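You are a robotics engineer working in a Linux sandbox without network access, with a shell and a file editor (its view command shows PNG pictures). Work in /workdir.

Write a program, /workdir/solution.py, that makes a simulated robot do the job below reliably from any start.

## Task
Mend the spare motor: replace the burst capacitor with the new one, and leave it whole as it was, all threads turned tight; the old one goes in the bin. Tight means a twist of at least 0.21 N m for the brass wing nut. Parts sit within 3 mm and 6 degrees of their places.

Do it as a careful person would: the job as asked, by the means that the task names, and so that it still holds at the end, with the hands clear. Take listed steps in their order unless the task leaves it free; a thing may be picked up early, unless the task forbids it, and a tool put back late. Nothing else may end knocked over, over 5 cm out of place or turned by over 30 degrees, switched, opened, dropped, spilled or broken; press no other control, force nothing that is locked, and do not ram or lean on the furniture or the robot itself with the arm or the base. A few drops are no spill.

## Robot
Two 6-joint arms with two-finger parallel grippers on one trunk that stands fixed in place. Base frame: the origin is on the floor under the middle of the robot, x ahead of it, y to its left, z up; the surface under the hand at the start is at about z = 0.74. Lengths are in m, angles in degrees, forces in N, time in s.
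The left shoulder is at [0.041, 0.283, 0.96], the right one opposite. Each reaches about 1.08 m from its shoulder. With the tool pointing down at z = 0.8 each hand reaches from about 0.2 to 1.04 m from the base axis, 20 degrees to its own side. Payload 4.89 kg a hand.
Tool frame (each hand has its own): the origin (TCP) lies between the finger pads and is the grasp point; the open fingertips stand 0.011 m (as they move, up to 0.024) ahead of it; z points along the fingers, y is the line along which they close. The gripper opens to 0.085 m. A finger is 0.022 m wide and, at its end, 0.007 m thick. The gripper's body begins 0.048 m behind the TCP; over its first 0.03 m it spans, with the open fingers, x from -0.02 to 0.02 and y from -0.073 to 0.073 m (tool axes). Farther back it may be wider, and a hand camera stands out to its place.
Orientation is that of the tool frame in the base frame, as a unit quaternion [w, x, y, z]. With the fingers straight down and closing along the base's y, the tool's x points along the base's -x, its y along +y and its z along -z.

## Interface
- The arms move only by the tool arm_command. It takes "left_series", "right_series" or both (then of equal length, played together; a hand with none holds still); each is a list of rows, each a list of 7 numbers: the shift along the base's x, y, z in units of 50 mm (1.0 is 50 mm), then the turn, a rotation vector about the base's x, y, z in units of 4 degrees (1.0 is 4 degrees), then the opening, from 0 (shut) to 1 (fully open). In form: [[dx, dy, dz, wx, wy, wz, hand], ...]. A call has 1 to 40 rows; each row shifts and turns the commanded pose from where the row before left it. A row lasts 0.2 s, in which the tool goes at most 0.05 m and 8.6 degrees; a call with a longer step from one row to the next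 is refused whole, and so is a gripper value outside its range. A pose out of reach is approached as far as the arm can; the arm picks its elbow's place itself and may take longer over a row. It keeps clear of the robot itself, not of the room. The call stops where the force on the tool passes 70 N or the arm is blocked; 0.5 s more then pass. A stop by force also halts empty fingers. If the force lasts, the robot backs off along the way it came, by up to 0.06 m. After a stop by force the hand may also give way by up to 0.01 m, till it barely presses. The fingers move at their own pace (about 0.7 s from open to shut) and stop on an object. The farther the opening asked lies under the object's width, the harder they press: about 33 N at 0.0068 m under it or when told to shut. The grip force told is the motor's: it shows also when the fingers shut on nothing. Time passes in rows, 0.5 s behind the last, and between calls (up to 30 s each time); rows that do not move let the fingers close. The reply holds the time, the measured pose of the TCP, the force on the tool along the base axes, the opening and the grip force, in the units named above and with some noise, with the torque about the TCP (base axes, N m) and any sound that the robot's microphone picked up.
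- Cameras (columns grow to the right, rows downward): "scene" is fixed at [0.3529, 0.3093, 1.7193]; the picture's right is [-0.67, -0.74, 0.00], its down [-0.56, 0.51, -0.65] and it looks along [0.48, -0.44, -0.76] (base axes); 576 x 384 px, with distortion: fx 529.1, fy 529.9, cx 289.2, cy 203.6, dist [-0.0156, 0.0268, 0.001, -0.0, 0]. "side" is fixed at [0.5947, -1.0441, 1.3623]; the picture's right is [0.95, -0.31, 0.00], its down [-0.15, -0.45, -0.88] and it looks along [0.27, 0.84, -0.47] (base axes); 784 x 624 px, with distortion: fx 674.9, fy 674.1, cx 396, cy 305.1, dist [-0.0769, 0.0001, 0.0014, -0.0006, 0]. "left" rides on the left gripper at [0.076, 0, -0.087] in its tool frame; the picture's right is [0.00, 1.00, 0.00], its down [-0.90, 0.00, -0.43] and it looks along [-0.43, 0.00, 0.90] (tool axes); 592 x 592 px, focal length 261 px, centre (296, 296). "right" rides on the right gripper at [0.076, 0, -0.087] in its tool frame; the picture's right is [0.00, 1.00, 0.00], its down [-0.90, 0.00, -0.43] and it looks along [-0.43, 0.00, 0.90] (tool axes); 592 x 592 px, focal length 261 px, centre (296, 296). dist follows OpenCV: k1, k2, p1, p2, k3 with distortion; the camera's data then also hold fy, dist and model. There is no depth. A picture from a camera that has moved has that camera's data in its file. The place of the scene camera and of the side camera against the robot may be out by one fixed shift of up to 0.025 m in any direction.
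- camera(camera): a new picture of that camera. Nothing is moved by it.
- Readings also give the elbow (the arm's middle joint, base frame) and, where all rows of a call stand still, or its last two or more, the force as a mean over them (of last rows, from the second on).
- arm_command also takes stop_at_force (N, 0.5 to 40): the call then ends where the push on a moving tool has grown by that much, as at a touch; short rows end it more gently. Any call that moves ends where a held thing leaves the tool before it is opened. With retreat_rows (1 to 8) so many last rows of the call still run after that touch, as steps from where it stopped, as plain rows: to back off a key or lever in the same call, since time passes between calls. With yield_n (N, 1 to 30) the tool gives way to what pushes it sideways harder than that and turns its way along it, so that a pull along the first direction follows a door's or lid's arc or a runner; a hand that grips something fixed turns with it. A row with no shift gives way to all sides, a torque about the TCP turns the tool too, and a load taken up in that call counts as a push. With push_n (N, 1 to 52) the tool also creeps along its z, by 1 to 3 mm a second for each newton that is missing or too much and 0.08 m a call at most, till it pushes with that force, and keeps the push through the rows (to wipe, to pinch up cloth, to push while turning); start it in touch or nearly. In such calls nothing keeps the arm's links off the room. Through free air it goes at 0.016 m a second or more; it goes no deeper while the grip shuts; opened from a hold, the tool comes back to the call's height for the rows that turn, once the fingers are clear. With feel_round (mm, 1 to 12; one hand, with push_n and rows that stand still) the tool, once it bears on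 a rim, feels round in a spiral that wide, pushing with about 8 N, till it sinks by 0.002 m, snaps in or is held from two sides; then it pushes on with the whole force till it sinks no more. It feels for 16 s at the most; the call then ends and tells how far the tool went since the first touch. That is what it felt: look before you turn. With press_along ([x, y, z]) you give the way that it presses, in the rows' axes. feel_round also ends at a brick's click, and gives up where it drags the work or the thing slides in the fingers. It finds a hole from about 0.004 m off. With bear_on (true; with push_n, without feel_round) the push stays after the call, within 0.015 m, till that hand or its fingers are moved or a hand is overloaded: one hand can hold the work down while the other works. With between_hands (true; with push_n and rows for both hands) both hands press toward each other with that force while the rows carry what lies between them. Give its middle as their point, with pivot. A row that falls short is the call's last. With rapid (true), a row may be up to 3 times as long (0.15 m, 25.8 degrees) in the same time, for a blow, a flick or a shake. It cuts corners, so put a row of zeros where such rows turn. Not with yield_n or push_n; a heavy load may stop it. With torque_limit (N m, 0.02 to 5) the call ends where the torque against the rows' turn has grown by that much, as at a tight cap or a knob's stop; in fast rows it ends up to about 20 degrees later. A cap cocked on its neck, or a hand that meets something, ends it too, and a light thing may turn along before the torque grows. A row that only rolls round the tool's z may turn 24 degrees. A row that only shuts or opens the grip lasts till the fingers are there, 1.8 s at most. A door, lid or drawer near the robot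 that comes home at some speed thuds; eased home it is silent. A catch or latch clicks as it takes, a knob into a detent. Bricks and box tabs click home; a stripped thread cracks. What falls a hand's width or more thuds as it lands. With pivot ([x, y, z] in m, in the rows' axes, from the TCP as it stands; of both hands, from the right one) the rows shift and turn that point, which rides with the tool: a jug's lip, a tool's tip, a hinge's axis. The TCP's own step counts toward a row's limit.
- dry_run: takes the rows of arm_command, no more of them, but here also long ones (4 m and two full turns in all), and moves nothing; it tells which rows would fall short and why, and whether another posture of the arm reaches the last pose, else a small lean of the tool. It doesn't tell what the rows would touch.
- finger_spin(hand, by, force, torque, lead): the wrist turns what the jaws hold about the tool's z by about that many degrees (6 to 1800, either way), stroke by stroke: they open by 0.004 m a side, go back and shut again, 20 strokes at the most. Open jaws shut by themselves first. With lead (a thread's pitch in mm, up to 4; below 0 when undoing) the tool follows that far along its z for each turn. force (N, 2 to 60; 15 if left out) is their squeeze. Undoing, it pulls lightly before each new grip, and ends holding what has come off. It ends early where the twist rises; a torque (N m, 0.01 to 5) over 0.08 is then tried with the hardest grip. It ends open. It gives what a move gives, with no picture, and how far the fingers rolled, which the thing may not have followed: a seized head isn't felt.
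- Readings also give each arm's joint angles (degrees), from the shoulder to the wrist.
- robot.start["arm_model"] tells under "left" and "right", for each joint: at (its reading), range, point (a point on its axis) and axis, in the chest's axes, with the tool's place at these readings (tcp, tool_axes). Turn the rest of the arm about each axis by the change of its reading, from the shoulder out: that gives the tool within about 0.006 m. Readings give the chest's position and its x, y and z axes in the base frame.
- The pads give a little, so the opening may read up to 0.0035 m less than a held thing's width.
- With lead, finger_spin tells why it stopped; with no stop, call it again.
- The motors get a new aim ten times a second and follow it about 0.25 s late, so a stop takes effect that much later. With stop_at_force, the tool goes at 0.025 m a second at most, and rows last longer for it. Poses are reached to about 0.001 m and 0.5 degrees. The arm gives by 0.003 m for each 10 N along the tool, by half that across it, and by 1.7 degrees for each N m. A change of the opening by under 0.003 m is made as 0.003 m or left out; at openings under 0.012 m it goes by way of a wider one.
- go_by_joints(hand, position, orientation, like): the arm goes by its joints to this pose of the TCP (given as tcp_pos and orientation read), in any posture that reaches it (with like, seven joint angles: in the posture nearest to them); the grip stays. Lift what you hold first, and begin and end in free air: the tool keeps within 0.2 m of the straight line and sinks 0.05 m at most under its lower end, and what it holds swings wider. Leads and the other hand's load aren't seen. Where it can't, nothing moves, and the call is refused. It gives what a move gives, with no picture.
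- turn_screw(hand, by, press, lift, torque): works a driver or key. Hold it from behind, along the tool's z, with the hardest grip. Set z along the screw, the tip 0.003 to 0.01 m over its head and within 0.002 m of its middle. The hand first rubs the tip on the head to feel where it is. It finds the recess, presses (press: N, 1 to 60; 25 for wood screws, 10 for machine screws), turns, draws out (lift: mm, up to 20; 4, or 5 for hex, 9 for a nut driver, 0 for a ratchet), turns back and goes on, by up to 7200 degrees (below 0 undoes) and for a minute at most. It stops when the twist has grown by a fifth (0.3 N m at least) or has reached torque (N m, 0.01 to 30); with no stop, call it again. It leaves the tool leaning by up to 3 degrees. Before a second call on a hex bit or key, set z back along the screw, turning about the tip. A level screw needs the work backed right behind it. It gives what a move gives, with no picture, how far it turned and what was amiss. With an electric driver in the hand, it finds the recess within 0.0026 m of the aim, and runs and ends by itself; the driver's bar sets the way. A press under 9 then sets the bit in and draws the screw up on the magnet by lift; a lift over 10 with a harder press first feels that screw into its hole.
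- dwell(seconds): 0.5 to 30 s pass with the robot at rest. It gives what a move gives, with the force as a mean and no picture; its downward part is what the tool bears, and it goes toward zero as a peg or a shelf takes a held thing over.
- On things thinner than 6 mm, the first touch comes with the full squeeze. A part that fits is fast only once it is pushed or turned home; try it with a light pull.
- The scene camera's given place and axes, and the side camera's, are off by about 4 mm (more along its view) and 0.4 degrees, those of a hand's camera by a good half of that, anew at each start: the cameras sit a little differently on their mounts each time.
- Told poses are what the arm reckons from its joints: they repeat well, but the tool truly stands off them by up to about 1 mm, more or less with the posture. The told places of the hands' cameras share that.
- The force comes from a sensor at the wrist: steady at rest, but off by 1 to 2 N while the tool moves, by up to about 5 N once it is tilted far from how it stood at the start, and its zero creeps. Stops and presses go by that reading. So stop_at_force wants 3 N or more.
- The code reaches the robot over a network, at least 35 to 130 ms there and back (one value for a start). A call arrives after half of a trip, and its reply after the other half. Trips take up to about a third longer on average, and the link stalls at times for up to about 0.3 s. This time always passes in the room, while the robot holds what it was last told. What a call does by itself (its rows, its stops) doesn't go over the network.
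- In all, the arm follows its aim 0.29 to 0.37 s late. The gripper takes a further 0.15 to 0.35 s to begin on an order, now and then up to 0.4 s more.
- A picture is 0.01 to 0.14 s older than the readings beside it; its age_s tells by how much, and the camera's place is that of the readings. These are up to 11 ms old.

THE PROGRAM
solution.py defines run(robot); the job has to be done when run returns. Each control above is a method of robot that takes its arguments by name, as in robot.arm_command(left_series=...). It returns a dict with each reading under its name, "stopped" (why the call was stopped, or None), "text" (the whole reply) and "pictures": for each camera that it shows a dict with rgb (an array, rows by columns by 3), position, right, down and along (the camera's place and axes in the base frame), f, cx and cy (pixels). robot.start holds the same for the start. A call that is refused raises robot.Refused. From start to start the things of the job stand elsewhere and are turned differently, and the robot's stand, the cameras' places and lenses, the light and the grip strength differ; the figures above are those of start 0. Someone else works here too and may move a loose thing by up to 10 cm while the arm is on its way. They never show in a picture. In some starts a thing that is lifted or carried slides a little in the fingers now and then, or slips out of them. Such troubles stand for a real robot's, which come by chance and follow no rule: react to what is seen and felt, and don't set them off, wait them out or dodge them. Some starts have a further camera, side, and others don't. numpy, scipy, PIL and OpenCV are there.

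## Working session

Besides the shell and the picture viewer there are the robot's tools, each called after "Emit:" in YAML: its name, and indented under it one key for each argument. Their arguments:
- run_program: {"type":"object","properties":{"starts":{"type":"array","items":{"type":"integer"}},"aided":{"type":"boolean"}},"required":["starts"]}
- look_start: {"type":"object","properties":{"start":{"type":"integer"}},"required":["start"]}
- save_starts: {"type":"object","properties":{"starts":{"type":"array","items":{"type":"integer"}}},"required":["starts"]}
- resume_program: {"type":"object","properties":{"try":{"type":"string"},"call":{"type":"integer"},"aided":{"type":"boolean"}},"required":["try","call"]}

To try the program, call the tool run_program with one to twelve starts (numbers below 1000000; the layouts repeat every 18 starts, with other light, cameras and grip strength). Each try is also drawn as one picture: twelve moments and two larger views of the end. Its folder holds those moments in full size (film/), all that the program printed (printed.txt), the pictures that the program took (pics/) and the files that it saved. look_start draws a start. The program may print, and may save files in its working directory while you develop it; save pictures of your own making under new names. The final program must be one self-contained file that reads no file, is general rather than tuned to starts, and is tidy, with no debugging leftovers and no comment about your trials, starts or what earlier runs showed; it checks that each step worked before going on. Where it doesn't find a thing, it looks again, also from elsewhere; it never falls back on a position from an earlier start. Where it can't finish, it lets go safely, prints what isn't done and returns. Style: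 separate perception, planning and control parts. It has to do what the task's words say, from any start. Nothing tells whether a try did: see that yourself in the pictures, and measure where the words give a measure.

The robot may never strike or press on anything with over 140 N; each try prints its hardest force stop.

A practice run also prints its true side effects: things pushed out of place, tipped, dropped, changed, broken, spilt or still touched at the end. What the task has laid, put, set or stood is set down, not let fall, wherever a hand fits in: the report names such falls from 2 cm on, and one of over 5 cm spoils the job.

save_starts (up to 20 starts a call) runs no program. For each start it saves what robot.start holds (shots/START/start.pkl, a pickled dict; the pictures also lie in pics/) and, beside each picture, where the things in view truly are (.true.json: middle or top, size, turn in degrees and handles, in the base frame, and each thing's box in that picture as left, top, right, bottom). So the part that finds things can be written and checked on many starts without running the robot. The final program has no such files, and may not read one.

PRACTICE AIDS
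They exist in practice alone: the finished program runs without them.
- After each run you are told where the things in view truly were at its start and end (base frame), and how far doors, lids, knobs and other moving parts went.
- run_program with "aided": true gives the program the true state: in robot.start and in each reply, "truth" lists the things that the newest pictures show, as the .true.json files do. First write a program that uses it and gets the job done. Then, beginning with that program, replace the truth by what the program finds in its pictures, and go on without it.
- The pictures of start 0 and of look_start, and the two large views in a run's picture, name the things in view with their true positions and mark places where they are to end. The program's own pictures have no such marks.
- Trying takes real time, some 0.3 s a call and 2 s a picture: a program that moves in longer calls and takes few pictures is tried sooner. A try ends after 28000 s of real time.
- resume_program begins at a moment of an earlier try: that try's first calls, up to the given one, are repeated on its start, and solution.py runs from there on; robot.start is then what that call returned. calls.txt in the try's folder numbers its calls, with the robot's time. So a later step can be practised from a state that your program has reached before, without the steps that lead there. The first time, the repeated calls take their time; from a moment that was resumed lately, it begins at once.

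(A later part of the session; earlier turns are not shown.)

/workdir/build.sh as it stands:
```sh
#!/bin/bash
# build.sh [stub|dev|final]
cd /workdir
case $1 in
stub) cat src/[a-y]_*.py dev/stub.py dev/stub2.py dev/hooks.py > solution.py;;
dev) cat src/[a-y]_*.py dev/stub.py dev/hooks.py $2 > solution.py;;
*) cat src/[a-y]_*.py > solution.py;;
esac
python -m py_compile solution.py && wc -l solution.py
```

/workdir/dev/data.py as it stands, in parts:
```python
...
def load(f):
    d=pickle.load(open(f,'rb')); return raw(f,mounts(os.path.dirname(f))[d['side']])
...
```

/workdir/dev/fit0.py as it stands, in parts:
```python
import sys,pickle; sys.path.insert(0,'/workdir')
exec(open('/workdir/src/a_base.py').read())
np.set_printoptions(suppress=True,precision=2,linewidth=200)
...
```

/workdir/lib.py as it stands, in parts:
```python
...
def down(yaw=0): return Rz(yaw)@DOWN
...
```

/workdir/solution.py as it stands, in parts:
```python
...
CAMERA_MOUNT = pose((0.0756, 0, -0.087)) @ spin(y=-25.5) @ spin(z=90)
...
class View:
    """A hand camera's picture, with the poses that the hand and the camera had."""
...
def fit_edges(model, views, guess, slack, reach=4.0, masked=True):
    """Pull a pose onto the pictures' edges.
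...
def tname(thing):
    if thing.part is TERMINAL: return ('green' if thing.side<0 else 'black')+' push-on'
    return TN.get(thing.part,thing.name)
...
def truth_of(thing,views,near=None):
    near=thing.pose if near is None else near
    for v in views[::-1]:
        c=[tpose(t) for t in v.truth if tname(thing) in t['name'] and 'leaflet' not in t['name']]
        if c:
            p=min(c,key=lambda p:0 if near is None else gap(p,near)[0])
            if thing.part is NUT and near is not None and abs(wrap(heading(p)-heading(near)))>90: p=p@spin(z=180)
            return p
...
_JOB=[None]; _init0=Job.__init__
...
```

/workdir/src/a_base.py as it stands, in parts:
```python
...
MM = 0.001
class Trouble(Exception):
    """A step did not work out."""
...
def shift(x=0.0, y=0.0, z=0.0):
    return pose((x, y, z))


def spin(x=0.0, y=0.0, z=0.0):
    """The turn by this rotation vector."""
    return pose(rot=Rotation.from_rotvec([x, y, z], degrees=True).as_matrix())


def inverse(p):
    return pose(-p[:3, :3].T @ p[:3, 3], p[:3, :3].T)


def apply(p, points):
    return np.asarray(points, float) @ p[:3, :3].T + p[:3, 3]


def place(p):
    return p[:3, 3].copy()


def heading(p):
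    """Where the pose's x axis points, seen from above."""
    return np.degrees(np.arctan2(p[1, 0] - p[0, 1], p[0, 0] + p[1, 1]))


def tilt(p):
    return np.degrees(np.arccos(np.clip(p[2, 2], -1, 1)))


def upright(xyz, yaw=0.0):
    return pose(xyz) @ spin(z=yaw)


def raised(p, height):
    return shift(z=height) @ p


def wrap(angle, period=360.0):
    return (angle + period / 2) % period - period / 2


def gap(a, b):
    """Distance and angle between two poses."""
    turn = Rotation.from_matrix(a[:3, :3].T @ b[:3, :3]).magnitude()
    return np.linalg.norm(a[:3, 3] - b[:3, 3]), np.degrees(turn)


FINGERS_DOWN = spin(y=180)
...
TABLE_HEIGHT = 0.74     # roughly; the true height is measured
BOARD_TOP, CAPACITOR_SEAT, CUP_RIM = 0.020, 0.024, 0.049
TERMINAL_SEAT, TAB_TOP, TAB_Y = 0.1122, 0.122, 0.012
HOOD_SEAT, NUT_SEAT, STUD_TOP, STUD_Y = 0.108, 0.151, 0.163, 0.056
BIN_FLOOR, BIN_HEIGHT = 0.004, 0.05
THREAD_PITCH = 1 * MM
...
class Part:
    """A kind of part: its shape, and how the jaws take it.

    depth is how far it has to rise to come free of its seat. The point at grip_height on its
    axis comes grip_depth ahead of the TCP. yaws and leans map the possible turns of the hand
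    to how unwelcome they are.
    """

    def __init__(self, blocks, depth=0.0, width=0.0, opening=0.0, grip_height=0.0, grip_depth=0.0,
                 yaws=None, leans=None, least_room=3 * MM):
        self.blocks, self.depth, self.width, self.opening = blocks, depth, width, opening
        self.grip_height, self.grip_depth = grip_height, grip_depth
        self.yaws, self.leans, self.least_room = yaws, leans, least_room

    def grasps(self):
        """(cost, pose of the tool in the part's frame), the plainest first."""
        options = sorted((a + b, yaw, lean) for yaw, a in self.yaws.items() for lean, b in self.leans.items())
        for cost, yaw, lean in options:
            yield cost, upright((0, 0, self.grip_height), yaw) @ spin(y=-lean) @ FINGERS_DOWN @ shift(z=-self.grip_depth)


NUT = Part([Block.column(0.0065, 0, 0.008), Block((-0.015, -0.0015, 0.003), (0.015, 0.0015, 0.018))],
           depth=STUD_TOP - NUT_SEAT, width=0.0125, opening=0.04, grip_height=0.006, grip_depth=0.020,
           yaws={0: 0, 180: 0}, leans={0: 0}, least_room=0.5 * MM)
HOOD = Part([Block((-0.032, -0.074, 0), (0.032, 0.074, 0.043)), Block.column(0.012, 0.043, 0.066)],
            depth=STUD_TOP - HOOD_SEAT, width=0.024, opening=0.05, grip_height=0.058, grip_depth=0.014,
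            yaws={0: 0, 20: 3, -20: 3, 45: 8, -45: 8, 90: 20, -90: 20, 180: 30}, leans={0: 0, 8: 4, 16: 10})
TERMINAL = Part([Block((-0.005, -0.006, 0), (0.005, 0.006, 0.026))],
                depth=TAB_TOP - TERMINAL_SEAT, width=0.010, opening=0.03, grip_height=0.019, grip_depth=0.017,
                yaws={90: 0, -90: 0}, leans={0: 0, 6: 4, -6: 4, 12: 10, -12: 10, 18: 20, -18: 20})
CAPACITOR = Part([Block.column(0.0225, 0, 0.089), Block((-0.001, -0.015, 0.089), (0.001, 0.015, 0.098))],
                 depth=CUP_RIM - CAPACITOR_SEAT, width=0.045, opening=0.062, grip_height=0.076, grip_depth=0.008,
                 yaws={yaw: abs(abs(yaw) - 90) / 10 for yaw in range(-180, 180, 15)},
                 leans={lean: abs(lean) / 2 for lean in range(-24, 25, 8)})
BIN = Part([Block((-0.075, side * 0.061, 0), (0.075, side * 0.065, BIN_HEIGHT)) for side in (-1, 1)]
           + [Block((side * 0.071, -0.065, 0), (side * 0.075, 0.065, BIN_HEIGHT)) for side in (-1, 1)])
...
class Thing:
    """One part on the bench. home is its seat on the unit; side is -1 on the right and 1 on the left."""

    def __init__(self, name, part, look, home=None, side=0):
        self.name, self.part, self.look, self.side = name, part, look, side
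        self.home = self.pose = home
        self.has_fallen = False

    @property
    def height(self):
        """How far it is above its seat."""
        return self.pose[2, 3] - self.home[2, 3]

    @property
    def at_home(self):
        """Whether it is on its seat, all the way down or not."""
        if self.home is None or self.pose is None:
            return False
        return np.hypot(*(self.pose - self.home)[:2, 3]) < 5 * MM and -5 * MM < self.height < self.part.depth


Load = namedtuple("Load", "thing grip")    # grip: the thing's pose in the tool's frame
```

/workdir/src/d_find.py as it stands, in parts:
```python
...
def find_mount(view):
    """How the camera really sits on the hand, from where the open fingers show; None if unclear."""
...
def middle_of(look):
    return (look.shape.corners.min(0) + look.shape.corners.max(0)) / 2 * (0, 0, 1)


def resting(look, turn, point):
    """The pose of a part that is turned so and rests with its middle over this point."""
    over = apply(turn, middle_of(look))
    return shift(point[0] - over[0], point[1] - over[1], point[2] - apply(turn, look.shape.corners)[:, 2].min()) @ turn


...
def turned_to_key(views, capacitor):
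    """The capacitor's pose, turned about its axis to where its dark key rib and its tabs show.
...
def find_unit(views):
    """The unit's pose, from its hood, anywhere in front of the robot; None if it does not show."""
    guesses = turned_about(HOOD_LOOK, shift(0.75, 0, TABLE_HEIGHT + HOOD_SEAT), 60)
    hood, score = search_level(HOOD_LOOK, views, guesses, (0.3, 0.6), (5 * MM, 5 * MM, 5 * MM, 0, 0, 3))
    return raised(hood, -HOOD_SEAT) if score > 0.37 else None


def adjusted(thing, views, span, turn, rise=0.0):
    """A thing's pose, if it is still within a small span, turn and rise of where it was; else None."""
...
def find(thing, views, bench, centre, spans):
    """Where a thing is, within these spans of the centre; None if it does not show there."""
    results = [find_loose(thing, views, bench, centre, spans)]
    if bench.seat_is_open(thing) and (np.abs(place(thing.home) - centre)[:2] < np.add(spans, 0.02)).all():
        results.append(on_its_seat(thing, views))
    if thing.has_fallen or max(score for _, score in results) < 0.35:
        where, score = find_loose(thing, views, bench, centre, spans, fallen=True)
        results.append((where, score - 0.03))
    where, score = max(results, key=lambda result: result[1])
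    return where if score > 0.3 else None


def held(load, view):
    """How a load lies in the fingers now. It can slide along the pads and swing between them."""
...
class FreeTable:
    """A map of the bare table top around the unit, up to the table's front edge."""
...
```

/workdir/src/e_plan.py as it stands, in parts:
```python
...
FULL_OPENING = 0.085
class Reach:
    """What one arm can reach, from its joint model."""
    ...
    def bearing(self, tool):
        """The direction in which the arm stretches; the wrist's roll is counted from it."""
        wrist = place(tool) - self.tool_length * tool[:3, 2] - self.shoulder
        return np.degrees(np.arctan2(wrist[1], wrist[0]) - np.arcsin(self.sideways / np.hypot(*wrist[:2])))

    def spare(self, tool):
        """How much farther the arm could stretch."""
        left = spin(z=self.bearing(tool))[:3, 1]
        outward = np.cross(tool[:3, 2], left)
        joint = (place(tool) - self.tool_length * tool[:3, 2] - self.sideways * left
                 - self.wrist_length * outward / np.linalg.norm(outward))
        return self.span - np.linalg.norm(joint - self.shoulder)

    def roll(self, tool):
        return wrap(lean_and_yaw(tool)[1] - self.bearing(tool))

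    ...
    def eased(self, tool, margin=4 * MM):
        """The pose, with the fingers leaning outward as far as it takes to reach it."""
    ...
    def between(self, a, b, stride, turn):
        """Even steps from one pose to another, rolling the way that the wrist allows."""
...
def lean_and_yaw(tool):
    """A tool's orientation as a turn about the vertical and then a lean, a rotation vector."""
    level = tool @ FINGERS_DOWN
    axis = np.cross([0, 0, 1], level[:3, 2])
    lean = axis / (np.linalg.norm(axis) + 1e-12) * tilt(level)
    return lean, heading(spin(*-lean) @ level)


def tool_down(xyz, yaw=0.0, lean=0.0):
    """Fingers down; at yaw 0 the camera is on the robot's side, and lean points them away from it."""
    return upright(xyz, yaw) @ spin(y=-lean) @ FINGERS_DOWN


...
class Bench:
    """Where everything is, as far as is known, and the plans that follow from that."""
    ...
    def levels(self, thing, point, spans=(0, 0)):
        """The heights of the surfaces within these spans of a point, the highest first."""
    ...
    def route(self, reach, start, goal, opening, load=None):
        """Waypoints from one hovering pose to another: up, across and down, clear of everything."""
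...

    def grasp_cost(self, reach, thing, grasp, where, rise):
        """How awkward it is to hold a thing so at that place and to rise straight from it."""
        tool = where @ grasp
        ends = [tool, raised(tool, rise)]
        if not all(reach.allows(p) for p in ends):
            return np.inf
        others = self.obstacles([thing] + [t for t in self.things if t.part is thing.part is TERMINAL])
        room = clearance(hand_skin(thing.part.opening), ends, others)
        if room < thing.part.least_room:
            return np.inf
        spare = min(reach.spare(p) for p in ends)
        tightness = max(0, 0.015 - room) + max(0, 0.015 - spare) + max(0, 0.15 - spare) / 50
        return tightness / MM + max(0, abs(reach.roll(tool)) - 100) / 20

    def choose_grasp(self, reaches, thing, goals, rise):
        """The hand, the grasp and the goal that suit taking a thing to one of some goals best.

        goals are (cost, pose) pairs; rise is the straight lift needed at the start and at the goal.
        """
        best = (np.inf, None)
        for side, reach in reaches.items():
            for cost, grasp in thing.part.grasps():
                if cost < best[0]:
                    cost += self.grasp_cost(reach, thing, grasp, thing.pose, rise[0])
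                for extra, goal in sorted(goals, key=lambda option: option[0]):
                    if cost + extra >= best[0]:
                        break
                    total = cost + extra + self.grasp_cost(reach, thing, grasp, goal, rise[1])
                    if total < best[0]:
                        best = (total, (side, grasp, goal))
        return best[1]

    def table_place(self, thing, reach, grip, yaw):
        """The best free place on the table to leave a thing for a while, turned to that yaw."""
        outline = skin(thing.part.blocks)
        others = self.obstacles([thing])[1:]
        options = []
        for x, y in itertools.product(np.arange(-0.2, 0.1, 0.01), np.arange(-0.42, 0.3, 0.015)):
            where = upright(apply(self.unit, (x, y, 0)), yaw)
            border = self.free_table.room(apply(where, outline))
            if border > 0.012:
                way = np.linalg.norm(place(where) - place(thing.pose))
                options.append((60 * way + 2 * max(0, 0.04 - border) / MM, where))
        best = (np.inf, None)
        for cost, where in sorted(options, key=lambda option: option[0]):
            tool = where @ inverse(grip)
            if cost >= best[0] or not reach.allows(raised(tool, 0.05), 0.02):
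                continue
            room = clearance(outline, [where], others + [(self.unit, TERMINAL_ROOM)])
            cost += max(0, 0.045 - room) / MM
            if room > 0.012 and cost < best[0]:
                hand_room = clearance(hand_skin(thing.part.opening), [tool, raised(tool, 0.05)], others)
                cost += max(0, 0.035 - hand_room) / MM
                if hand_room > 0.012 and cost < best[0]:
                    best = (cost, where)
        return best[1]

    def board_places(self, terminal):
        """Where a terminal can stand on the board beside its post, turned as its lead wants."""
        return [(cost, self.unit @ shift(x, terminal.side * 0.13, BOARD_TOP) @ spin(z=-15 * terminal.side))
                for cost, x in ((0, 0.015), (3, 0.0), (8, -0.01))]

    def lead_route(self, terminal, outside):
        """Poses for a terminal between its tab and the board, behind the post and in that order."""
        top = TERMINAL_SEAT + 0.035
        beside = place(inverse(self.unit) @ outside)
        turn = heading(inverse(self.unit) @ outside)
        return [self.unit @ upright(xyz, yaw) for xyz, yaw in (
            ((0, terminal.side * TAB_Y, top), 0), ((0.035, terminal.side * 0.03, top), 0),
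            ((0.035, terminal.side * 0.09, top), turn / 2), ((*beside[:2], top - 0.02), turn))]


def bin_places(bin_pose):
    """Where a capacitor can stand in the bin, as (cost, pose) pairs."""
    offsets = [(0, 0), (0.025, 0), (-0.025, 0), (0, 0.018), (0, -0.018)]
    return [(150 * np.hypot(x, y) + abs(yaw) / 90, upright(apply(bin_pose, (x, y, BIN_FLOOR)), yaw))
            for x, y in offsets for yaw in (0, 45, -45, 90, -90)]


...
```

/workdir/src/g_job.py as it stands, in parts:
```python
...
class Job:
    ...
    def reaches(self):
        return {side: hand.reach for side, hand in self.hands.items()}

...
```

```bash
cd /workdir && cp -r src src_old1 && python - <<'E'
import re
p='src/a_base.py'; s=open(p).read()
s=s.replace('''    depth is how far it has to rise to come free of its seat. The point at grip_height on its
    axis comes grip_depth ahead of the TCP. yaws and leans map the possible turns of the hand
    to how unwelcome they are.
    """

    def __init__(self, blocks, depth=0.0, width=0.0, opening=0.0, grip_height=0.0, grip_depth=0.0,
                 yaws=None, leans=None, least_room=3 * MM):
        self.blocks, self.depth, self.width, self.opening = blocks, depth, width, opening
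        self.grip_height, self.grip_depth = grip_height, grip_depth
''','''    depth is how far it has to rise to come free of its seat; up to the height sunk it has found
    its way in. The point at grip_height on its axis comes grip_depth ahead of the TCP, and the
    open fingers pass over it from hover higher up. yaws and leans map the possible turns of the
    hand to how unwelcome they are.
    """

    def __init__(self, blocks, depth=0.0, sunk=2.5 * MM, width=0.0, opening=0.0, grip_height=0.0, grip_depth=0.0,
                 hover=0.03, yaws=None, leans=None, least_room=3 * MM):
        self.blocks, self.depth, self.sunk, self.width, self.opening = blocks, depth, sunk, width, opening
        self.grip_height, self.grip_depth, self.hover = grip_height, grip_depth, hover
''')
s=s.replace("depth=STUD_TOP - NUT_SEAT, width","depth=STUD_TOP - NUT_SEAT, sunk=8.5 * MM, width")
s=s.replace("depth=TAB_TOP - TERMINAL_SEAT, width","depth=TAB_TOP - TERMINAL_SEAT, sunk=4 * MM, width")
s=s.replace("grip_height=0.076, grip_depth=0.008,\n                 yaws=","grip_height=0.076, grip_depth=0.008,\n                 hover=0.045, yaws=")
s=s.replace('''    """One part on the bench. home is its seat on the unit; side is -1 on the right and 1 on the left."""
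''','''    """One part on the bench. home is its seat on the unit; side is -1 on the right and 1 on the left.

    It is astray from when it has slipped or been missed until it is gripped again.
    """
''')
s=s.replace("self.has_fallen = False","self.astray = False")
s=s.replace('''-5 * MM < self.height < self.part.depth

''','''-5 * MM < self.height < self.part.depth

    @property
    def is_seated(self):
        return self.at_home and self.height <= self.part.sunk

''')
open(p,'w').write(s)

p='src/d_find.py'; s=open(p).read()
s=s.replace("thing.has_fallen","thing.astray")
open(p,'w').write(s)

p='src/e_plan.py'; s=open(p).read()
a=s.index("    def choose_grasp("); b=s.index("    def table_place(")
s=s[:a]+'''    def choose_goal(self, reach, thing, grasp, goals, rise, limit=np.inf):
        """The cost and pose of the goal that suits a grasp best. goals are (cost, pose) pairs."""
        best = (limit, None)
        for cost, goal in sorted(goals, key=lambda option: option[0]):
            if cost < best[0]:
                cost += self.grasp_cost(reach, thing, grasp, goal, rise)
                if cost < best[0]:
                    best = (cost, goal)
        return best

    def choose_grasp(self, reaches, thing, where, goals):
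        """The hand, the grasp and the goal that suit taking a thing from there best; None if none does."""
        best = (np.inf, None)
        for side, reach in reaches.items():
            for cost, grasp in thing.part.grasps():
                if cost < best[0]:
                    cost += self.grasp_cost(reach, thing, grasp, where)
                    extra, goal = self.choose_goal(reach, thing, grasp, goals, best[0] - cost)
                    if goal is not None:
                        best = (cost + extra, (side, grasp, goal))
        return best[1]

'''+s[b:]
s=s.replace("def choose_goal(self, reach, thing, grasp, goals, rise, limit=np.inf)","def choose_goal(self, reach, thing, grasp, goals, limit=np.inf)").replace("cost += self.grasp_cost(reach, thing, grasp, goal, rise)","cost += self.grasp_cost(reach, thing, grasp, goal)")
s=s.replace('''    def grasp_cost(self, reach, thing, grasp, where, rise):
        """How awkward it is to hold a thing so at that place and to rise straight from it."""
        tool = where @ grasp
        ends = [tool, raised(tool, rise)]
''','''    def in_bin(self, where):
        """Whether a pose lies within the bin's walls."""
        return any((np.abs(apply(inverse(thing.pose), place(where))) < (0.075, 0.065, BIN_HEIGHT)).all()
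                   for thing in self.things if thing.part is BIN and thing.pose is not None)

    def lift(self, thing, where):
        """How far a thing has to rise straight up from that pose to be free."""
        if thing.home is not None and np.hypot(*(where - thing.home)[:2, 3]) < 5 * MM:
            return max(thing.home[2, 3] + thing.part.depth + 6 * MM - where[2, 3], 0.0)
        return BIN_HEIGHT + 6 * MM if self.in_bin(where) else 0.02

    def grasp_cost(self, reach, thing, grasp, where):
        """How awkward it is to hold a thing so at that place and to rise straight from it."""
        tool = where @ grasp
        ends = [tool, raised(tool, self.lift(thing, where))]
''')
a=s.index("    def lead_route("); b=s.index("def bin_places(")
s=s[:a]+'''    def lead_route(self, terminal, goal):
        """Poses that take a terminal to over a goal, passing behind the post as its lead does."""
        start, end = ((inverse(self.unit) @ p)[:2, 3] * (1, terminal.side) for p in (terminal.pose, goal))
        passes = [point for point in ((0.035, 0.03), (0.035, 0.09)) if (point[1] - start[1]) * (point[1] - end[1]) < 0]
        if not passes:
            return []
        return [self.unit @ upright((x, terminal.side * out, TERMINAL_SEAT + np.interp(out, (0.09, 0.13), (0.035, 0.015))),
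                                    terminal.side * np.interp(out, (0.03, 0.13), (0, -15)))
                for x, out in [start, *(passes if start[1] < end[1] else passes[::-1]), end]]

    def beneath(self, thing):
        """Where a thing comes to rest if it drops straight down."""
        if thing.at_home:
            return thing.home if thing.part is not NUT else thing.pose
        return upright((*place(thing.pose)[:2], self.levels(thing, place(thing.pose))[0]), heading(thing.pose))


def erected(terminal):
    """The pose that a leaning terminal takes when the jaws close on its faces."""
    where, middle = terminal.pose, middle_of(terminal.look)
    turn = pose(rot=where[:3, :3]) @ spin(y=np.degrees(np.arctan2(where[2, 0], where[2, 2])))
    level = apply(where, terminal.look.shape.corners)[:, 2].min()
    return resting(terminal.look, turn, (*apply(where, middle)[:2], level))


'''+s[b:]
open(p,'w').write(s)
E
cat > src/f_hand.py <<'E'
# ======================================================================================
# Control: one hand
# ======================================================================================

class Hand:
    """Moves one arm and keeps its latest readings."""

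    def __init__(self, robot, side):
        self.robot, self.side = robot, side
        self.reach = Reach(robot.start, side)
        self.reading = robot.start
        self.aim = self.pose
        self.opening = FULL_OPENING
        self.mount = CAMERA_MOUNT
        self.load = None
        self.heard = []

    @property
    def pose(self):
        w, x, y, z = self.reading[self.side + "_orientation"]
        return pose(self.reading[self.side + "_tcp_pos"], Rotation.from_quat([x, y, z, w]).as_matrix())

    @property
    def width(self):
        return self.reading[self.side + "_width"]

    @property
    def twist(self):
        return self.reading[self.side + "_moment"][2]

    @property
    def is_empty(self):
        """Whether the jaws have shut on nothing."""
        return self.width < 1.5 * MM

    def holds(self, part):
        return -3 * MM < self.width - part.width < 2 * MM

    def carry(self, thing, grip):
        self.load = Load(thing, grip)
        thing.pose = self.pose @ grip

    def tool_for(self, where):
        """The hand's pose that puts its load there."""
        return where @ inverse(self.load.grip)

    def look(self):
        picture = self.robot.camera(camera=self.side)["pictures"][self.side]
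        axes = np.array([picture["right"], picture["down"], picture["along"]]).T
        turn = Rotation.from_matrix(axes @ CAMERA_MOUNT[:3, :3].T).as_matrix()
        return View(picture, pose(place(self.pose), turn), self.mount, self.width)

    def play(self, steps, rest=0, **options):
        """Run through steps, one a row, then stand for some rows. Returns why it stopped, if it did.

        A step is a pose for the hand or an opening for the jaws.
        """
        steps = list(steps) + [None] * rest
        for start in range(0, len(steps), 40):
            stopped = self._command(steps[start:start + 40], **options)
            if stopped and "left the tool" in stopped:
                self._command([None] * 4)
            if self.load:
                self.carry(*self.load)
                if self.is_empty:
                    raise Trouble(f"the {self.load.thing.name} slipped out of the fingers")
            if stopped:
                return stopped
        return None

    def _command(self, steps, **options):
        rows = [self._row(step) for step in steps]
        self.reading = self.robot.arm_command(**{self.side + "_series": rows}, **options)
        self.heard += [text[6:].strip() for text in self.reading["text"].split("\n") if text.startswith("heard:")]
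        if self.reading["stopped"] or "push_n" in options:
            self.aim = self.pose
        return self.reading["stopped"]

    def _row(self, step):
        before = self.aim
        if isinstance(step, np.ndarray):
            self.aim = step
        elif step is not None:
            self.opening = step
        turn = Rotation.from_matrix(self.aim[:3, :3] @ before[:3, :3].T).as_rotvec(degrees=True)
        way = (place(self.aim) - place(before)) / 0.05
        return [float(value) for value in (*way, *turn / 4, self.opening / FULL_OPENING)]

    def move(self, *stops, stride=0.012, last_stride=None, rest=2, **options):
        """Go through some poses, by stride a row; last_stride is for the way to the last of them."""
        poses = [self.aim]
        for stop in stops:
            poses += self.reach.between(poses[-1], stop, last_stride if last_stride and stop is stops[-1] else stride, 8)
        return self.play(poses[1:], rest, **options)

    def go(self, *stops, **options):
        """As move, where nothing should stop the hand."""
        stopped = self.move(*stops, **options)
        if stopped:
            raise Trouble(f"the {self.side} hand was {stopped}")

    def creep(self, target, force=8.0):
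        """Go gently to a pose close to other things, and take out what is left of the way."""
        self.go(target, stride=5 * MM, stop_at_force=force)
        for _ in range(2):
            distance, angle = gap(self.pose, target)
            if distance < 0.7 * MM and angle < 0.5:
                break
            self.aim = self.pose
            self.go(target)

    def lower(self, depth, force=4.0):
        """Go straight down until something is touched; tells whether it was."""
        return bool(self.move(raised(self.aim, -depth), stride=3 * MM, rest=0, stop_at_force=force))

    def back_off(self):
        self.aim = self.pose
        self.move(raised(self.aim, 0.012), self.reach.eased(raised(self.aim, 0.04)))

    def comes_free(self):
        """Whether the load follows a light pull; if it does not, the hand goes back."""
        level = self.pose[2, 3]
        self.move(raised(self.aim, 3 * MM))
        if self.pose[2, 3] - level > 2 * MM:
            return True
        self.play([raised(self.aim, -3 * MM)])
        return False

    def rolled(self, angle, rate=22.5, pitch=0.0):
        """The steps of a turn about the load's axis, counter-clockwise as seen from above."""
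        count = int(np.ceil(abs(angle) / rate))
        axis = shift(*place(self.load.grip)[:2])
        return [raised(self.aim @ axis @ spin(z=-done) @ inverse(axis), done * pitch / 360)
                for done in np.arange(1, count + 1) * angle / count]

    def press(self, force, feel=None):
        """Push straight down; with feel, search that far around for the way in."""
        options = {"feel_round": feel / MM} if feel else {}
        return self.play([], 3 if feel else 10, push_n=force, press_along=[0, 0, -1], **options)

    def set_jaws(self, opening):
        self.play([opening], 1)


E
cat > src/g_work.py <<'E'
# ======================================================================================
# Control: looking for things, taking and placing them
# ======================================================================================

class Worker:
    """Handles the things on the bench, with one hand at a time."""

    def __init__(self, robot):
        self.hands = {side: Hand(robot, side) for side in ("left", "right")}
        self.reaches = {side: hand.reach for side, hand in self.hands.items()}
        self.hand = self.hands["right"]
        self.bench = None

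    # ---- getting about ----

    def use(self, side):
        """Make this the working hand, with the other one out of its way."""
        if side != self.hand.side:
            self.withdraw()
            self.hand = self.hands[side]
        return self.hand

    def use_nearest(self, point):
        return self.use(max(self.reaches, key=lambda side: self.reaches[side].spare(tool_down(point))))

    def withdraw(self):
        goal = rest_pose(self.hand.reach)
        if gap(self.hand.pose, goal)[0] > 0.02:
            self.travel(goal)

    def travel(self, goal, opening=FULL_OPENING):
        """Take the hand, and its load if it has one, to a pose in free air."""
        hand = self.hand
        if gap(hand.aim, hand.pose)[0] > 1.2 * MM:
            hand.aim = hand.pose
        if self.bench is None:
            stops = [goal]
        elif hand.load:
            stops = self.bench.route(hand.reach, hand.aim, goal, hand.load.thing.part.width, hand.load)
        else:
            stops = self.bench.route(hand.reach, hand.aim, goal, max(opening, hand.opening))
            hand.opening = opening
        hand.go(*stops, stride=0.025 if hand.load else 0.04, last_stride=0.012 if self.bench else None)

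    # ---- looking ----

    def calibrate(self):
        """Measure how the camera sits on the working hand, against other backgrounds if need be."""
        for yaw in (30, -30, 0):
            mount = find_mount(self.hand.look())
            if mount is not None:
                self.hand.mount = mount
                return
            self.travel(rest_pose(self.hand.reach) @ spin(z=yaw))

    def views_of(self, point, distance, yaws, aside=12.0):
        """Pictures of a point, with the hand turned to each of these yaws."""
        hand, views = self.use_nearest(point), []
        for yaw in yaws:
            self.travel((self.bench.viewpoint if self.bench else viewpoint)(hand.reach, point, distance, yaw, aside))
            views.append(hand.look())
        return views

    def overview(self, yaw=0.0):
        """Pictures of the table around the unit, from high up."""
        spots = ((-0.04, -0.27, 0), (-0.08, -0.08, 0), (-0.08, 0.16, 0), (-0.02, 0.32, 0))
        return [view for spot in apply(self.bench.unit, spots) for view in self.views_of(spot, 0.44, [yaw], 18)]

    def look_around(self, thing):
        """Find a thing roughly, anywhere on the table."""
        for yaw in (0, 60, -60):
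            where = find(thing, self.overview(yaw), self.bench, place(self.bench.unit), (0.3, 0.55))
            if where is not None:
                return where
        raise Trouble(f"the {thing.name} is not to be seen")

    def examine(self, thing):
        """Measure a thing's pose from close by; if it is not where it was, look farther afield."""
        for _ in range(3):
            if thing.pose is None:
                thing.pose = self.look_around(thing)
            top = apply(thing.pose, middle_of(thing.look)) + (0, 0, 0.4 * thing.part.blocks[0].high[2])
            views = self.views_of(top, 0.19, (-70 * thing.side, 0) if thing.part is TERMINAL else (60, -60))
            where = find(thing, views, self.bench, top, (0.015, 0.015))
            if where is not None:
                thing.pose = where
                return
            where = find(thing, views, self.bench, top, (0.13, 0.13))
            thing.pose = self.look_around(thing) if where is None else where
        raise Trouble(f"the {thing.name} does not show clearly")

    def check_seated(self, thing):
        self.examine(thing)
        if not thing.at_home or thing.height > 2.5 * MM:
            raise Trouble(f"the {thing.name} is not down on its seat")

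    # ---- taking ----

    def take(self, thing, goals):
        """Grip a thing so that it can go to one of the goals, (cost, pose) pairs. Returns that goal."""
        plan = self.bench.choose_grasp(self.reaches, thing, gripped_pose(thing), goals)
        if plan is None:
            raise Trouble(f"no hand can take the {thing.name} there")
        side, grasp, goal = plan
        hand, part = self.use(side), thing.part
        self.travel(hand.reach.eased(raised(gripped_pose(thing) @ grasp, part.hover)), part.opening)
        thing.astray = True
        if not (thing.at_home and part in (TERMINAL, CAPACITOR)):
            seen = adjusted(thing, [hand.look()], 4 * MM, 6)
            if seen is None:
                raise Trouble(f"the {thing.name} is not where it was")
            thing.pose = seen
        where = gripped_pose(thing)
        hand.go(hand.reach.eased(raised(where @ grasp, 0.02), 2 * MM))
        hand.creep(where @ grasp, 6)
        hand.set_jaws(0)
        if not hand.holds(part):
            hand.set_jaws(part.opening)
            raise Trouble(f"the jaws missed the {thing.name}")
        grip = inverse(hand.pose) @ where
        hand.carry(thing, shift(y=-apply(grip, (0, 0, part.grip_height))[1]) @ grip)
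        thing.astray = False
        return goal

    def lift(self):
        """Draw the load straight up until it is free."""
        hand, thing = self.hand, self.hand.load.thing
        hand.go(raised(hand.aim, self.bench.lift(thing, thing.pose)), stride=4 * MM)

    def check_grip(self):
        """See how the load lies in the fingers. Tells whether it has slid, and returns the picture."""
        hand, (thing, grip) = self.hand, self.hand.load
        view = hand.look()
        hand.carry(thing, held(hand.load, view))
        return view

    # ---- placing ----

    def bring(self, where, height):
        """Carry the load to that height over a pose. Returns a picture taken there."""
        hand, thing = self.hand, self.hand.load.thing
        above = hand.reach.eased(raised(hand.tool_for(where), height + 8 * MM))
        if thing.part is TERMINAL:
            hand.go(*(hand.reach.eased(hand.tool_for(p)) for p in self.bench.lead_route(thing, where)), above)
        else:
            self.travel(above)
        view, grip = hand.look(), hand.load.grip
        hand.carry(thing, held(hand.load, view))
        if has_slid(grip, hand.load) and np.isinf(self.bench.grasp_cost(hand.reach, thing, inverse(hand.load.grip), where)):
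            raise Trouble(f"the {thing.name} slid in the fingers")
        hand.creep(raised(hand.tool_for(where), height))
        return view

    def let_go(self):
        thing, self.hand.load = self.hand.load.thing, None
        self.hand.set_jaws(thing.part.opening)
        self.hand.back_off()

    def set_down(self, where):
        thing = self.hand.load.thing
        self.bring(where, 0.012)
        if not self.hand.lower(0.02) or abs(thing.pose[2, 3] - where[2, 3]) > 4 * MM:
            raise Trouble(f"the {thing.name} did not come down on its place")
        self.let_go()

    def park(self):
        """Set the load down on a free place."""
        hand, (thing, grip) = self.hand, self.hand.load
        if thing.part is TERMINAL:
            where = self.bench.choose_goal(hand.reach, thing, inverse(grip), self.bench.board_places(thing))[1]
        else:
            yaw = heading(self.bench.unit) if thing.part is HOOD else -lean_and_yaw(inverse(grip))[1]
            where = self.bench.table_place(thing, hand.reach, grip, yaw)
        if where is None:
            raise Trouble(f"there is no free place for the {thing.name}")
        self.set_down(where)

    def move_aside(self, thing):
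        self.examine(thing)
        self.take(thing, [(0, thing.pose)])
        self.lift()
        self.park()

    def insert(self, seat, force, turns=(0, 0, 0)):
        """Lower the load onto its seat, feeling for the way in; each new try is turned as given."""
        hand, thing = self.hand, self.hand.load.thing
        for turn in turns:
            self.lift()
            self.bring(seat @ spin(z=turn), thing.part.depth + 5 * MM)
            hand.lower(thing.height + 3 * MM, force)
            if not thing.is_seated:
                hand.press(8, feel=4 * MM)
                hand.lower(thing.height + 3 * MM, force)
            if thing.is_seated:
                return
        raise Trouble(f"the {thing.name} did not find its seat")

    # ---- after a trouble ----

    def recover(self):
        """Get the working hand empty and into free air, setting down what it still holds."""
        hand = self.hand
        hand.aim = hand.pose
        if hand.load and hand.is_empty:
            thing, hand.load = hand.load.thing, None
            thing.pose, thing.astray = self.bench.beneath(thing), True
        if not hand.load:
            hand.back_off()
        elif hand.load.thing.is_seated:
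            self.let_go()
        else:
            self.lift()
            hand.carry(hand.load.thing, held(hand.load, hand.look()))
            self.park()

    def leave(self):
        """Take the hand clear; a load that found no place is first lowered onto what is beneath it."""
        if self.hand.load:
            if not self.hand.is_empty:
                self.hand.lower(self.hand.pose[2, 3] - self.bench.table_z)
            self.let_go()
        self.withdraw()


E
python - <<'E'
p='/workdir/src/g_work.py'; s=open(p).read()
a=s.index("    def check_grip("); b=s.index("    # ---- placing")
s=s[:a]+s[b:]
open(p,'w').write(s)
p='/workdir/src/e_plan.py'; s=open(p).read()
a=s.index("def erected("); b=s.index("def bin_places(")
s=s[:a]+'''def gripped_pose(thing):
    """The pose that a thing takes when the jaws close on it: they straighten a leaning terminal."""
    if thing.part is not TERMINAL or thing.at_home:
        return thing.pose
    where, look = thing.pose, thing.look
    turn = pose(rot=where[:3, :3]) @ spin(y=np.degrees(np.arctan2(where[2, 0], where[2, 2])))
    level = apply(where, look.shape.corners)[:, 2].min()
    return resting(look, turn, (*apply(where, middle_of(look))[:2], level))


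def has_slid(grip, load):
    """Whether a load lies notably otherwise in the fingers than with that grip."""
    point = (0, 0, load.thing.part.grip_height)
    return np.linalg.norm(apply(grip, point) - apply(load.grip, point)) > 2.5 * MM or tilt(inverse(grip) @ load.grip) > 4


def rest_pose(reach):
    return tool_down(reach.shoulder + (0.44, -0.09 * np.sign(reach.shoulder[1]), 0.16))


'''+s[b:]
open(p,'w').write(s)
E
rm src/g_job.py; cat > src/h_job.py <<'E'
# ======================================================================================
# Control: the job
# ======================================================================================

TIGHTENING_TWIST = 0.34     # N m; the nuts need 0.21
ATTEMPTS = 6


class Job(Worker):
    def __init__(self, robot):
        super().__init__(robot)
        self.nuts, self.terminals = {}, {}
        self.hood = self.old = self.new = self.bin = None

    def steps(self):
        """What is to be done, in order, as (description, action) pairs."""
        return [("find the motor", self.find_motor),
                ("find the new capacitor and the bin", self.survey),
                ("take off the right wing nut", lambda: self.remove_nut(self.nuts["right"])),
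                ("take off the left wing nut", lambda: self.remove_nut(self.nuts["left"])),
                ("take off the hood", self.remove_hood),
                ("pull the right terminal", lambda: self.unplug(self.terminals["right"])),
                ("pull the left terminal", lambda: self.unplug(self.terminals["left"])),
                ("put the burst capacitor in the bin", self.scrap_old),
                ("seat the new capacitor", self.seat_new),
                ("push on the right terminal", lambda: self.plug(self.terminals["right"])),
                ("push on the left terminal", lambda: self.plug(self.terminals["left"])),
                ("put the hood back", self.fit_hood),
                ("tighten the right wing nut", lambda: self.fit_nut(self.nuts["right"])),
                ("tighten the left wing nut", lambda: self.fit_nut(self.nuts["left"]))]

    # ---- taking stock ----

    def find_motor(self):
        self.bench, views = None, []
        for side in self.hands:
            self.use(side)
            self.calibrate()
        for x, y in ((0.75, 0.12), (0.7, 0.35), (0.55, 0.15)):
            for side in (-1, 1):
                views += self.views_of((x, side * y, TABLE_HEIGHT + NUT_SEAT), 0.42, [0], 18)
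            unit = find_unit(views)
            if unit is not None:
                break
        else:
            raise Trouble("the motor is not to be seen")
        self.set_up(unit)
        views = self.views_of(apply(self.hood.pose, (0, 0, 0.04)), 0.2, (60, -60, 0))
        hood = adjusted(self.hood, views, 8 * MM, 4, rise=8 * MM)
        if hood is None:
            raise Trouble("the hood does not show clearly")
        self.set_up(raised(hood, -HOOD_SEAT))

    def set_up(self, unit):
        """Model the bench with the unit at this pose and all its parts fitted."""
        for name, side, look in (("right", -1, GREEN_TERMINAL_LOOK), ("left", 1, BLACK_TERMINAL_LOOK)):
            self.nuts[name] = Thing(f"{name} wing nut", NUT, NUT_LOOK, unit @ shift(0, side * STUD_Y, NUT_SEAT), side)
            self.terminals[name] = Thing(f"{name} terminal", TERMINAL, look, unit @ shift(0, side * TAB_Y, TERMINAL_SEAT), side)
        self.hood = Thing("hood", HOOD, HOOD_LOOK, unit @ shift(z=HOOD_SEAT))
        self.old = Thing("burst capacitor", CAPACITOR, OLD_CAPACITOR_LOOK, unit @ shift(z=CAPACITOR_SEAT))
        self.new = Thing("new capacitor", CAPACITOR, NEW_CAPACITOR_LOOK)
        self.new.home = self.old.home
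        self.bin = Thing("bin", BIN, BIN_LOOK)
        self.bench = Bench(unit, [*self.nuts.values(), *self.terminals.values(), self.hood, self.old, self.new, self.bin])

    def survey(self):
        views = self.overview()
        self.bench.free_table = FreeTable(views, self.bench.unit)
        for thing in (self.bin, self.new):
            thing.pose = find(thing, views, self.bench, place(self.bench.unit), (0.3, 0.55))
            self.examine(thing)

    # ---- the wing nuts ----

    def regrip_nut(self, foot, back):
        """Open, turn the wrist back, and grip the nut again, whose foot is at that point."""
        hand, grasp = self.hand, next(NUT.grasps())[1]
        hand.load = Load(hand.load.thing, shift(z=hand.load.grip[2, 3]) @ FINGERS_DOWN)
        hand.play([NUT.opening, *hand.rolled(back)])
        hand.aim, hand.load = hand.pose, Load(hand.load.thing, inverse(grasp))
        hand.play([upright(foot, lean_and_yaw(hand.aim)[1]) @ grasp, None, 0.0], 1)
        if not hand.holds(NUT):
            raise Trouble(f"the jaws missed the {hand.load.thing.name}")

    def unscrew(self):
        """Undo the held nut by half turns until it comes free."""
        hand, nut = self.hand, self.hand.load.thing
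        foot = place(nut.pose)
        for stroke in range(30):
            before = place(nut.pose)
            angle = 180 if stroke else max(90 - hand.reach.roll(hand.pose), 5)
            hand.play(hand.rolled(angle, pitch=THREAD_PITCH), 1)
            foot[2] += angle / 360 * THREAD_PITCH
            if stroke in (1, 2):
                foot[:2] = (before + place(nut.pose))[:2] / 2
                nut.home = pose((*foot[:2], nut.home[2, 3]), nut.home[:3, :3])
            if foot[2] - nut.home[2, 3] > 3.5 * MM and hand.comes_free():
                return
            self.regrip_nut(foot, -180)
        raise Trouble(f"the {nut.name} does not come off")

    def run_down(self):
        """Turn the held nut down its stud by half turns until it bears on the hood."""
        hand, nut = self.hand, self.hand.load.thing
        foot = place(nut.pose)
        for stroke in range(30):
            before = place(nut.pose)
            angle = -180 if stroke else min(-80 - hand.reach.roll(hand.pose), -5)
            push = {"push_n": 5} if stroke < 2 else {}
            if hand.play(hand.rolled(angle, 15, THREAD_PITCH), 1, torque_limit=0.12, **push):
                break
            if stroke < 2 and angle < -170:
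                foot[:2] = (before + place(nut.pose))[:2] / 2
            if stroke == 3 and hand.comes_free():
                self.lift()
                raise Trouble(f"the {nut.name} does not take its thread")
            foot[2] = (foot[2] + angle / 360 * THREAD_PITCH + nut.pose[2, 3]) / 2
            self.regrip_nut(foot, 180)
        if nut.height > 2.5 * MM:
            raise Trouble(f"the {nut.name} does not run down")

    def tighten(self):
        hand, twists = self.hand, [0.0]
        while np.mean(twists[-2:]) < TIGHTENING_TWIST:
            if hand.reach.roll(hand.pose) < -165:
                raise Trouble(f"the {hand.load.thing.name} does not get tight")
            hand.play(hand.rolled(-3), 1)
            twists.append(abs(hand.twist))

    def remove_nut(self, nut):
        self.examine(nut)
        if nut.at_home:
            self.take(nut, [(0, nut.pose)])
            self.unscrew()
            self.lift()
            self.park()
        elif nut.pose[2, 3] > self.bench.table_z + BOARD_TOP:
            self.move_aside(nut)

    def fit_nut(self, nut):
        self.examine(nut)
        if nut.is_seated:
            self.take(nut, [(0, nut.pose)])
        else:
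            self.take(nut, [(abs(yaw) / 90, nut.home @ spin(z=yaw)) for yaw in range(-120, 121, 30)])
            hand, grip = self.hand, self.hand.load.grip
            yaw = hand.reach.bearing(tool_down(place(nut.home))) + 100
            self.insert(nut.home @ spin(z=yaw - lean_and_yaw(hand.tool_for(nut.home))[1]), 4)
            if has_slid(grip, hand.load) or not hand.holds(NUT):
                raise Trouble(f"the {nut.name} slid in the fingers")
            hand.press(5)
        self.run_down()
        self.tighten()
        self.let_go()
        self.check_seated(nut)

    # ---- the hood ----

    def remove_hood(self):
        self.examine(self.hood)
        if self.hood.pose[2, 3] > self.bench.table_z + BOARD_TOP / 2:
            self.take(self.hood, [(0, self.hood.pose)])
            if self.hood.is_seated:
                self.hood.home = upright((*place(self.hood.pose)[:2], self.hood.home[2, 3]), heading(self.hood.pose))
            self.lift()
            self.park()

    def fit_hood(self):
        self.examine(self.hood)
        if not self.hood.is_seated:
            self.insert(self.take(self.hood, [(0, self.hood.home)]), 6)
            self.let_go()
            self.check_seated(self.hood)

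    # ---- the terminals ----

    def unplug(self, terminal):
        if terminal.astray or not terminal.at_home:
            self.examine(terminal)
        places = self.bench.board_places(terminal)
        if min(gap(terminal.pose, where)[0] for _, where in places) < 0.02:
            return
        if self.bench.choose_grasp(self.reaches, terminal, gripped_pose(terminal), places) is None:
            self.move_aside(self.new)
        where = self.take(terminal, places)
        self.lift()
        self.set_down(where)

    def plug(self, terminal):
        terminal.home = self.new.pose @ shift(0, terminal.side * TAB_Y, TERMINAL_SEAT - CAPACITOR_SEAT)
        if terminal.astray or not terminal.at_home:
            self.examine(terminal)
        self.insert(self.take(terminal, [(0, terminal.home)]), 4)
        self.hand.heard.clear()
        for force in (20, 30, 40, 50):
            self.hand.press(force)
            if "snap" in self.hand.heard:
                return self.let_go()
        raise Trouble(f"the {terminal.name} did not snap home")

    # ---- the capacitors ----

    def scrap_old(self):
        old, bench = self.old, self.bench
        self.examine(self.bin)
        if old.astray or not old.at_home:
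            self.examine(old)
        if bench.in_bin(old.pose):
            return
        where = self.take(old, bin_places(self.bin.pose))
        self.lift()
        view = self.bring(where, bench.lift(old, where))
        seen = find(self.bin, [view], bench, place(self.bin.pose), (0.12, 0.12))
        if seen is None:
            raise Trouble("the bin is not where it was")
        self.bin.pose = seen
        where = bench.choose_goal(self.hand.reach, old, inverse(self.hand.load.grip), bin_places(seen))[1]
        if where is None:
            raise Trouble("the bin is out of this hand's reach")
        self.set_down(where)
        self.examine(old)
        if not bench.in_bin(old.pose):
            raise Trouble("the burst capacitor is not in the bin")

    def find_key(self):
        """Measure which way the new capacitor's key points."""
        new, views = self.new, []
        for yaws in ((-110, 0, 110), (140, 55, -55)):
            views += self.views_of(apply(new.pose, middle_of(new.look)), 0.22, yaws, 0)
            where = adjusted(new, views, 3 * MM, 0)
            if where is None:
                raise Trouble("the new capacitor is not where it was")
            where, sureness = turned_to_key(views, where)
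            new.pose = fit_edges(new.look.shape, views, where, (MM, MM, 0, 0, 0, 3))[0]
            if sureness > 0.7:
                break

    def seat_new(self):
        new = self.new
        self.examine(new)
        if not new.is_seated:
            if not new.at_home:
                self.find_key()
            self.insert(self.take(new, [(0, new.home)]), 8, (0, 0, 4, -4, 8, -8))
            self.let_go()
            self.check_seated(new)


def attempt(job, action, troubles):
    """Try an action a few times, clearing up in between. Returns the last trouble if it never works."""
    last = None
    for _ in range(ATTEMPTS):
        try:
            if last:
                job.recover()
            action()
            return None
        except troubles as trouble:
            last = trouble
    return last


def run(robot):
    job, troubles = Job(robot), (Trouble, robot.Refused)
    steps = job.steps()
    for number, (_, action) in enumerate(steps):
        trouble = attempt(job, action, troubles)
        if trouble:
            print(f"Stopped because {trouble}. Not done: {'; '.join(text for text, _ in steps[number:])}.")
            attempt(job, job.recover, troubles)
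            break
    attempt(job, job.leave, troubles)
E
cat > dev/hooks.py <<'E'

# ---- development hooks ----
import pickle,sys,traceback,time as _time
np.set_printoptions(suppress=True,linewidth=220)
_LOG=open('log.txt','w'); _N=[0]; _JOB=[None]
def log(*a): print(*a,file=_LOG,flush=True)
def _v(p): return None if p is None else f"{np.round(place(p)*1000,1)} y{heading(p):.1f} t{tilt(p):.0f}"
def _who():
    f=sys._getframe(2); names=[]; thing=None
    while f:
        n=f.f_code.co_name
        if n not in ('<lambda>','run','play','move','go','<module>','_command','<listcomp>') and 'self' in f.f_locals and isinstance(f.f_locals['self'],(Worker,Hand)): names.append(n)
        t=f.f_locals.get('thing') or f.f_locals.get('nut') or f.f_locals.get('terminal') or f.f_locals.get('new')
        if thing is None and isinstance(t,Thing): thing=t
        f=f.f_back
    return names[::-1],thing
_cmd0=Hand._command
def _cmd(self,steps,**o):
    n=len(self.heard); r=_cmd0(self,steps,**o); R=self.reading; s=self.side; l,y=lean_and_yaw(self.pose)
    h=f"h={((self.pose@self.load.grip)[2,3]-self.load.thing.home[2,3])*1000:.1f}" if self.load else ''
    log(f"{R['time']:.0f} {s[0]} {'>'.join(_who()[0])} p={np.round(place(self.pose)*1000,1)} e={np.round((place(self.pose)-place(self.aim))*1000,1)} yaw={y:.1f} lean={np.round(l[:2],1)} F={R[s+'_wrist_force']} Mz={self.twist} w={self.width*1000:.1f} {h}",self.heard[n:] or '',(r or '').split('hand): ')[-1][:60])
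    return r
Hand._command=_cmd
_look0=Hand.look
class _Tap:
    def __init__(s,robot): s.robot=robot
    def camera(s,**k): s.reply=s.robot.camera(**k); return s.reply
def _look(self):
    robot=self.robot; self.robot=tap=_Tap(robot)
    try: v=_look0(self)
    finally: self.robot=robot
    v.truth=tap.reply.get('truth') or []
    names,thing=_who(); thing=self.load.thing if self.load else thing; B=_JOB[0].bench
    names=[n for n in names if n!='views_of']
    _N[0]+=1; v.name=name=f"{_N[0]:03d}_{self.side[0]}_{'-'.join(names[:1]+names[1:][-1:])}"
    cv2.imwrite('v'+name+'.png',v.rgb[:,:,::-1])
    pickle.dump(dict(f=v.focal,tool=v.tool,opening=v.opening,side=self.side,truth=v.truth,names=names,time=self.reading['time'],mount=self.mount,
        thing=thing and thing.name,guess=thing and thing.pose,grip=self.load and self.load.grip,
        known={t.name:t.pose for t in B.things} if B else None,homes={t.name:t.home for t in B.things} if B else None,astray=thing and thing.astray,unit=B and B.unit),open('v'+name+'.pkl','wb'))
    log('  LOOK',name,thing and thing.name,[(t.get('centre',t.get('top')),t.get('yaw'),t.get('tilt')) for t in v.truth if thing and tname(thing) in t['name'] and 'leaflet' not in t['name']] or '')
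    return v
Hand.look=_look
_init0=Job.__init__
def _init(self,robot): _JOB[0]=self; _init0(self,robot)
Job.__init__=_init
_tinit=Trouble.__init__
def _trouble(self,*a): log('  TROUBLE',*a); print('  trouble:',str(a[0])[:110],round(max(h.reading['time'] for h in _JOB[0].hands.values()))); _tinit(self,*a)
Trouble.__init__=_trouble
_S=[]
def _wrap(name,show):
    f=globals()[name]
    def g(*a,**k):
        t0=_time.process_time(); r=f(*a,**k); show(r,_time.process_time()-t0,*a,**k); return r
    globals()[name]=g
def _err(thing,views,r):
    p=r is not None and truth_of(thing,views,r)
    if p is None or p is False: return ''
    d=apply(r,middle_of(thing.look))-apply(p,middle_of(thing.look))
    return f"ERR {np.round(d*1000,1)} {wrap(heading(r)-heading(p),thing.look.period):.1f}"
def _scores(): s=[round(float(x),2) for x in _S]; _S.clear(); return s
_wrap('search',lambda r,t,*a,**k:_S.append(r[1]))
_wrap('find',lambda r,t,thing,views,b,c,sp:log('  find',thing.name,sp,_v(r),_scores()[:14],f'{t:.1f}s',_err(thing,views,r)))
_wrap('adjusted',lambda r,t,thing,views,*a,**k:log('  adjusted',thing.name,_v(r),_scores(),f'{t:.1f}s',_err(thing,views,r)))
_wrap('held',lambda r,t,load,view:log('  held',load.thing.name,np.round((place(r)-place(load.grip))*1000,1),round(gap(r,load.grip)[1],1),_scores(),f'{t:.1f}s',_err(load.thing,[view],view.tool@r)))
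_wrap('find_unit',lambda r,t,views:log('  unit',_v(r),_scores(),f'{t:.1f}s'))
_wrap('find_mount',lambda r,t,view:log('  mount',r is not None and np.round(place(r)*1000,1)))
_wrap('turned_to_key',lambda r,t,*a:log('  key',_v(r[0]),round(r[1],2)))
_attempt0=attempt
def attempt(job,action,troubles):
    try: r=_attempt0(job,action,troubles)
    except Exception: log(traceback.format_exc()); raise
    return r
E
sed -i 's/^stub).*//' build.sh; ./build.sh dev; python -m pyflakes solution.py 2>/dev/null | head
```

```text
1803 solution.py
```

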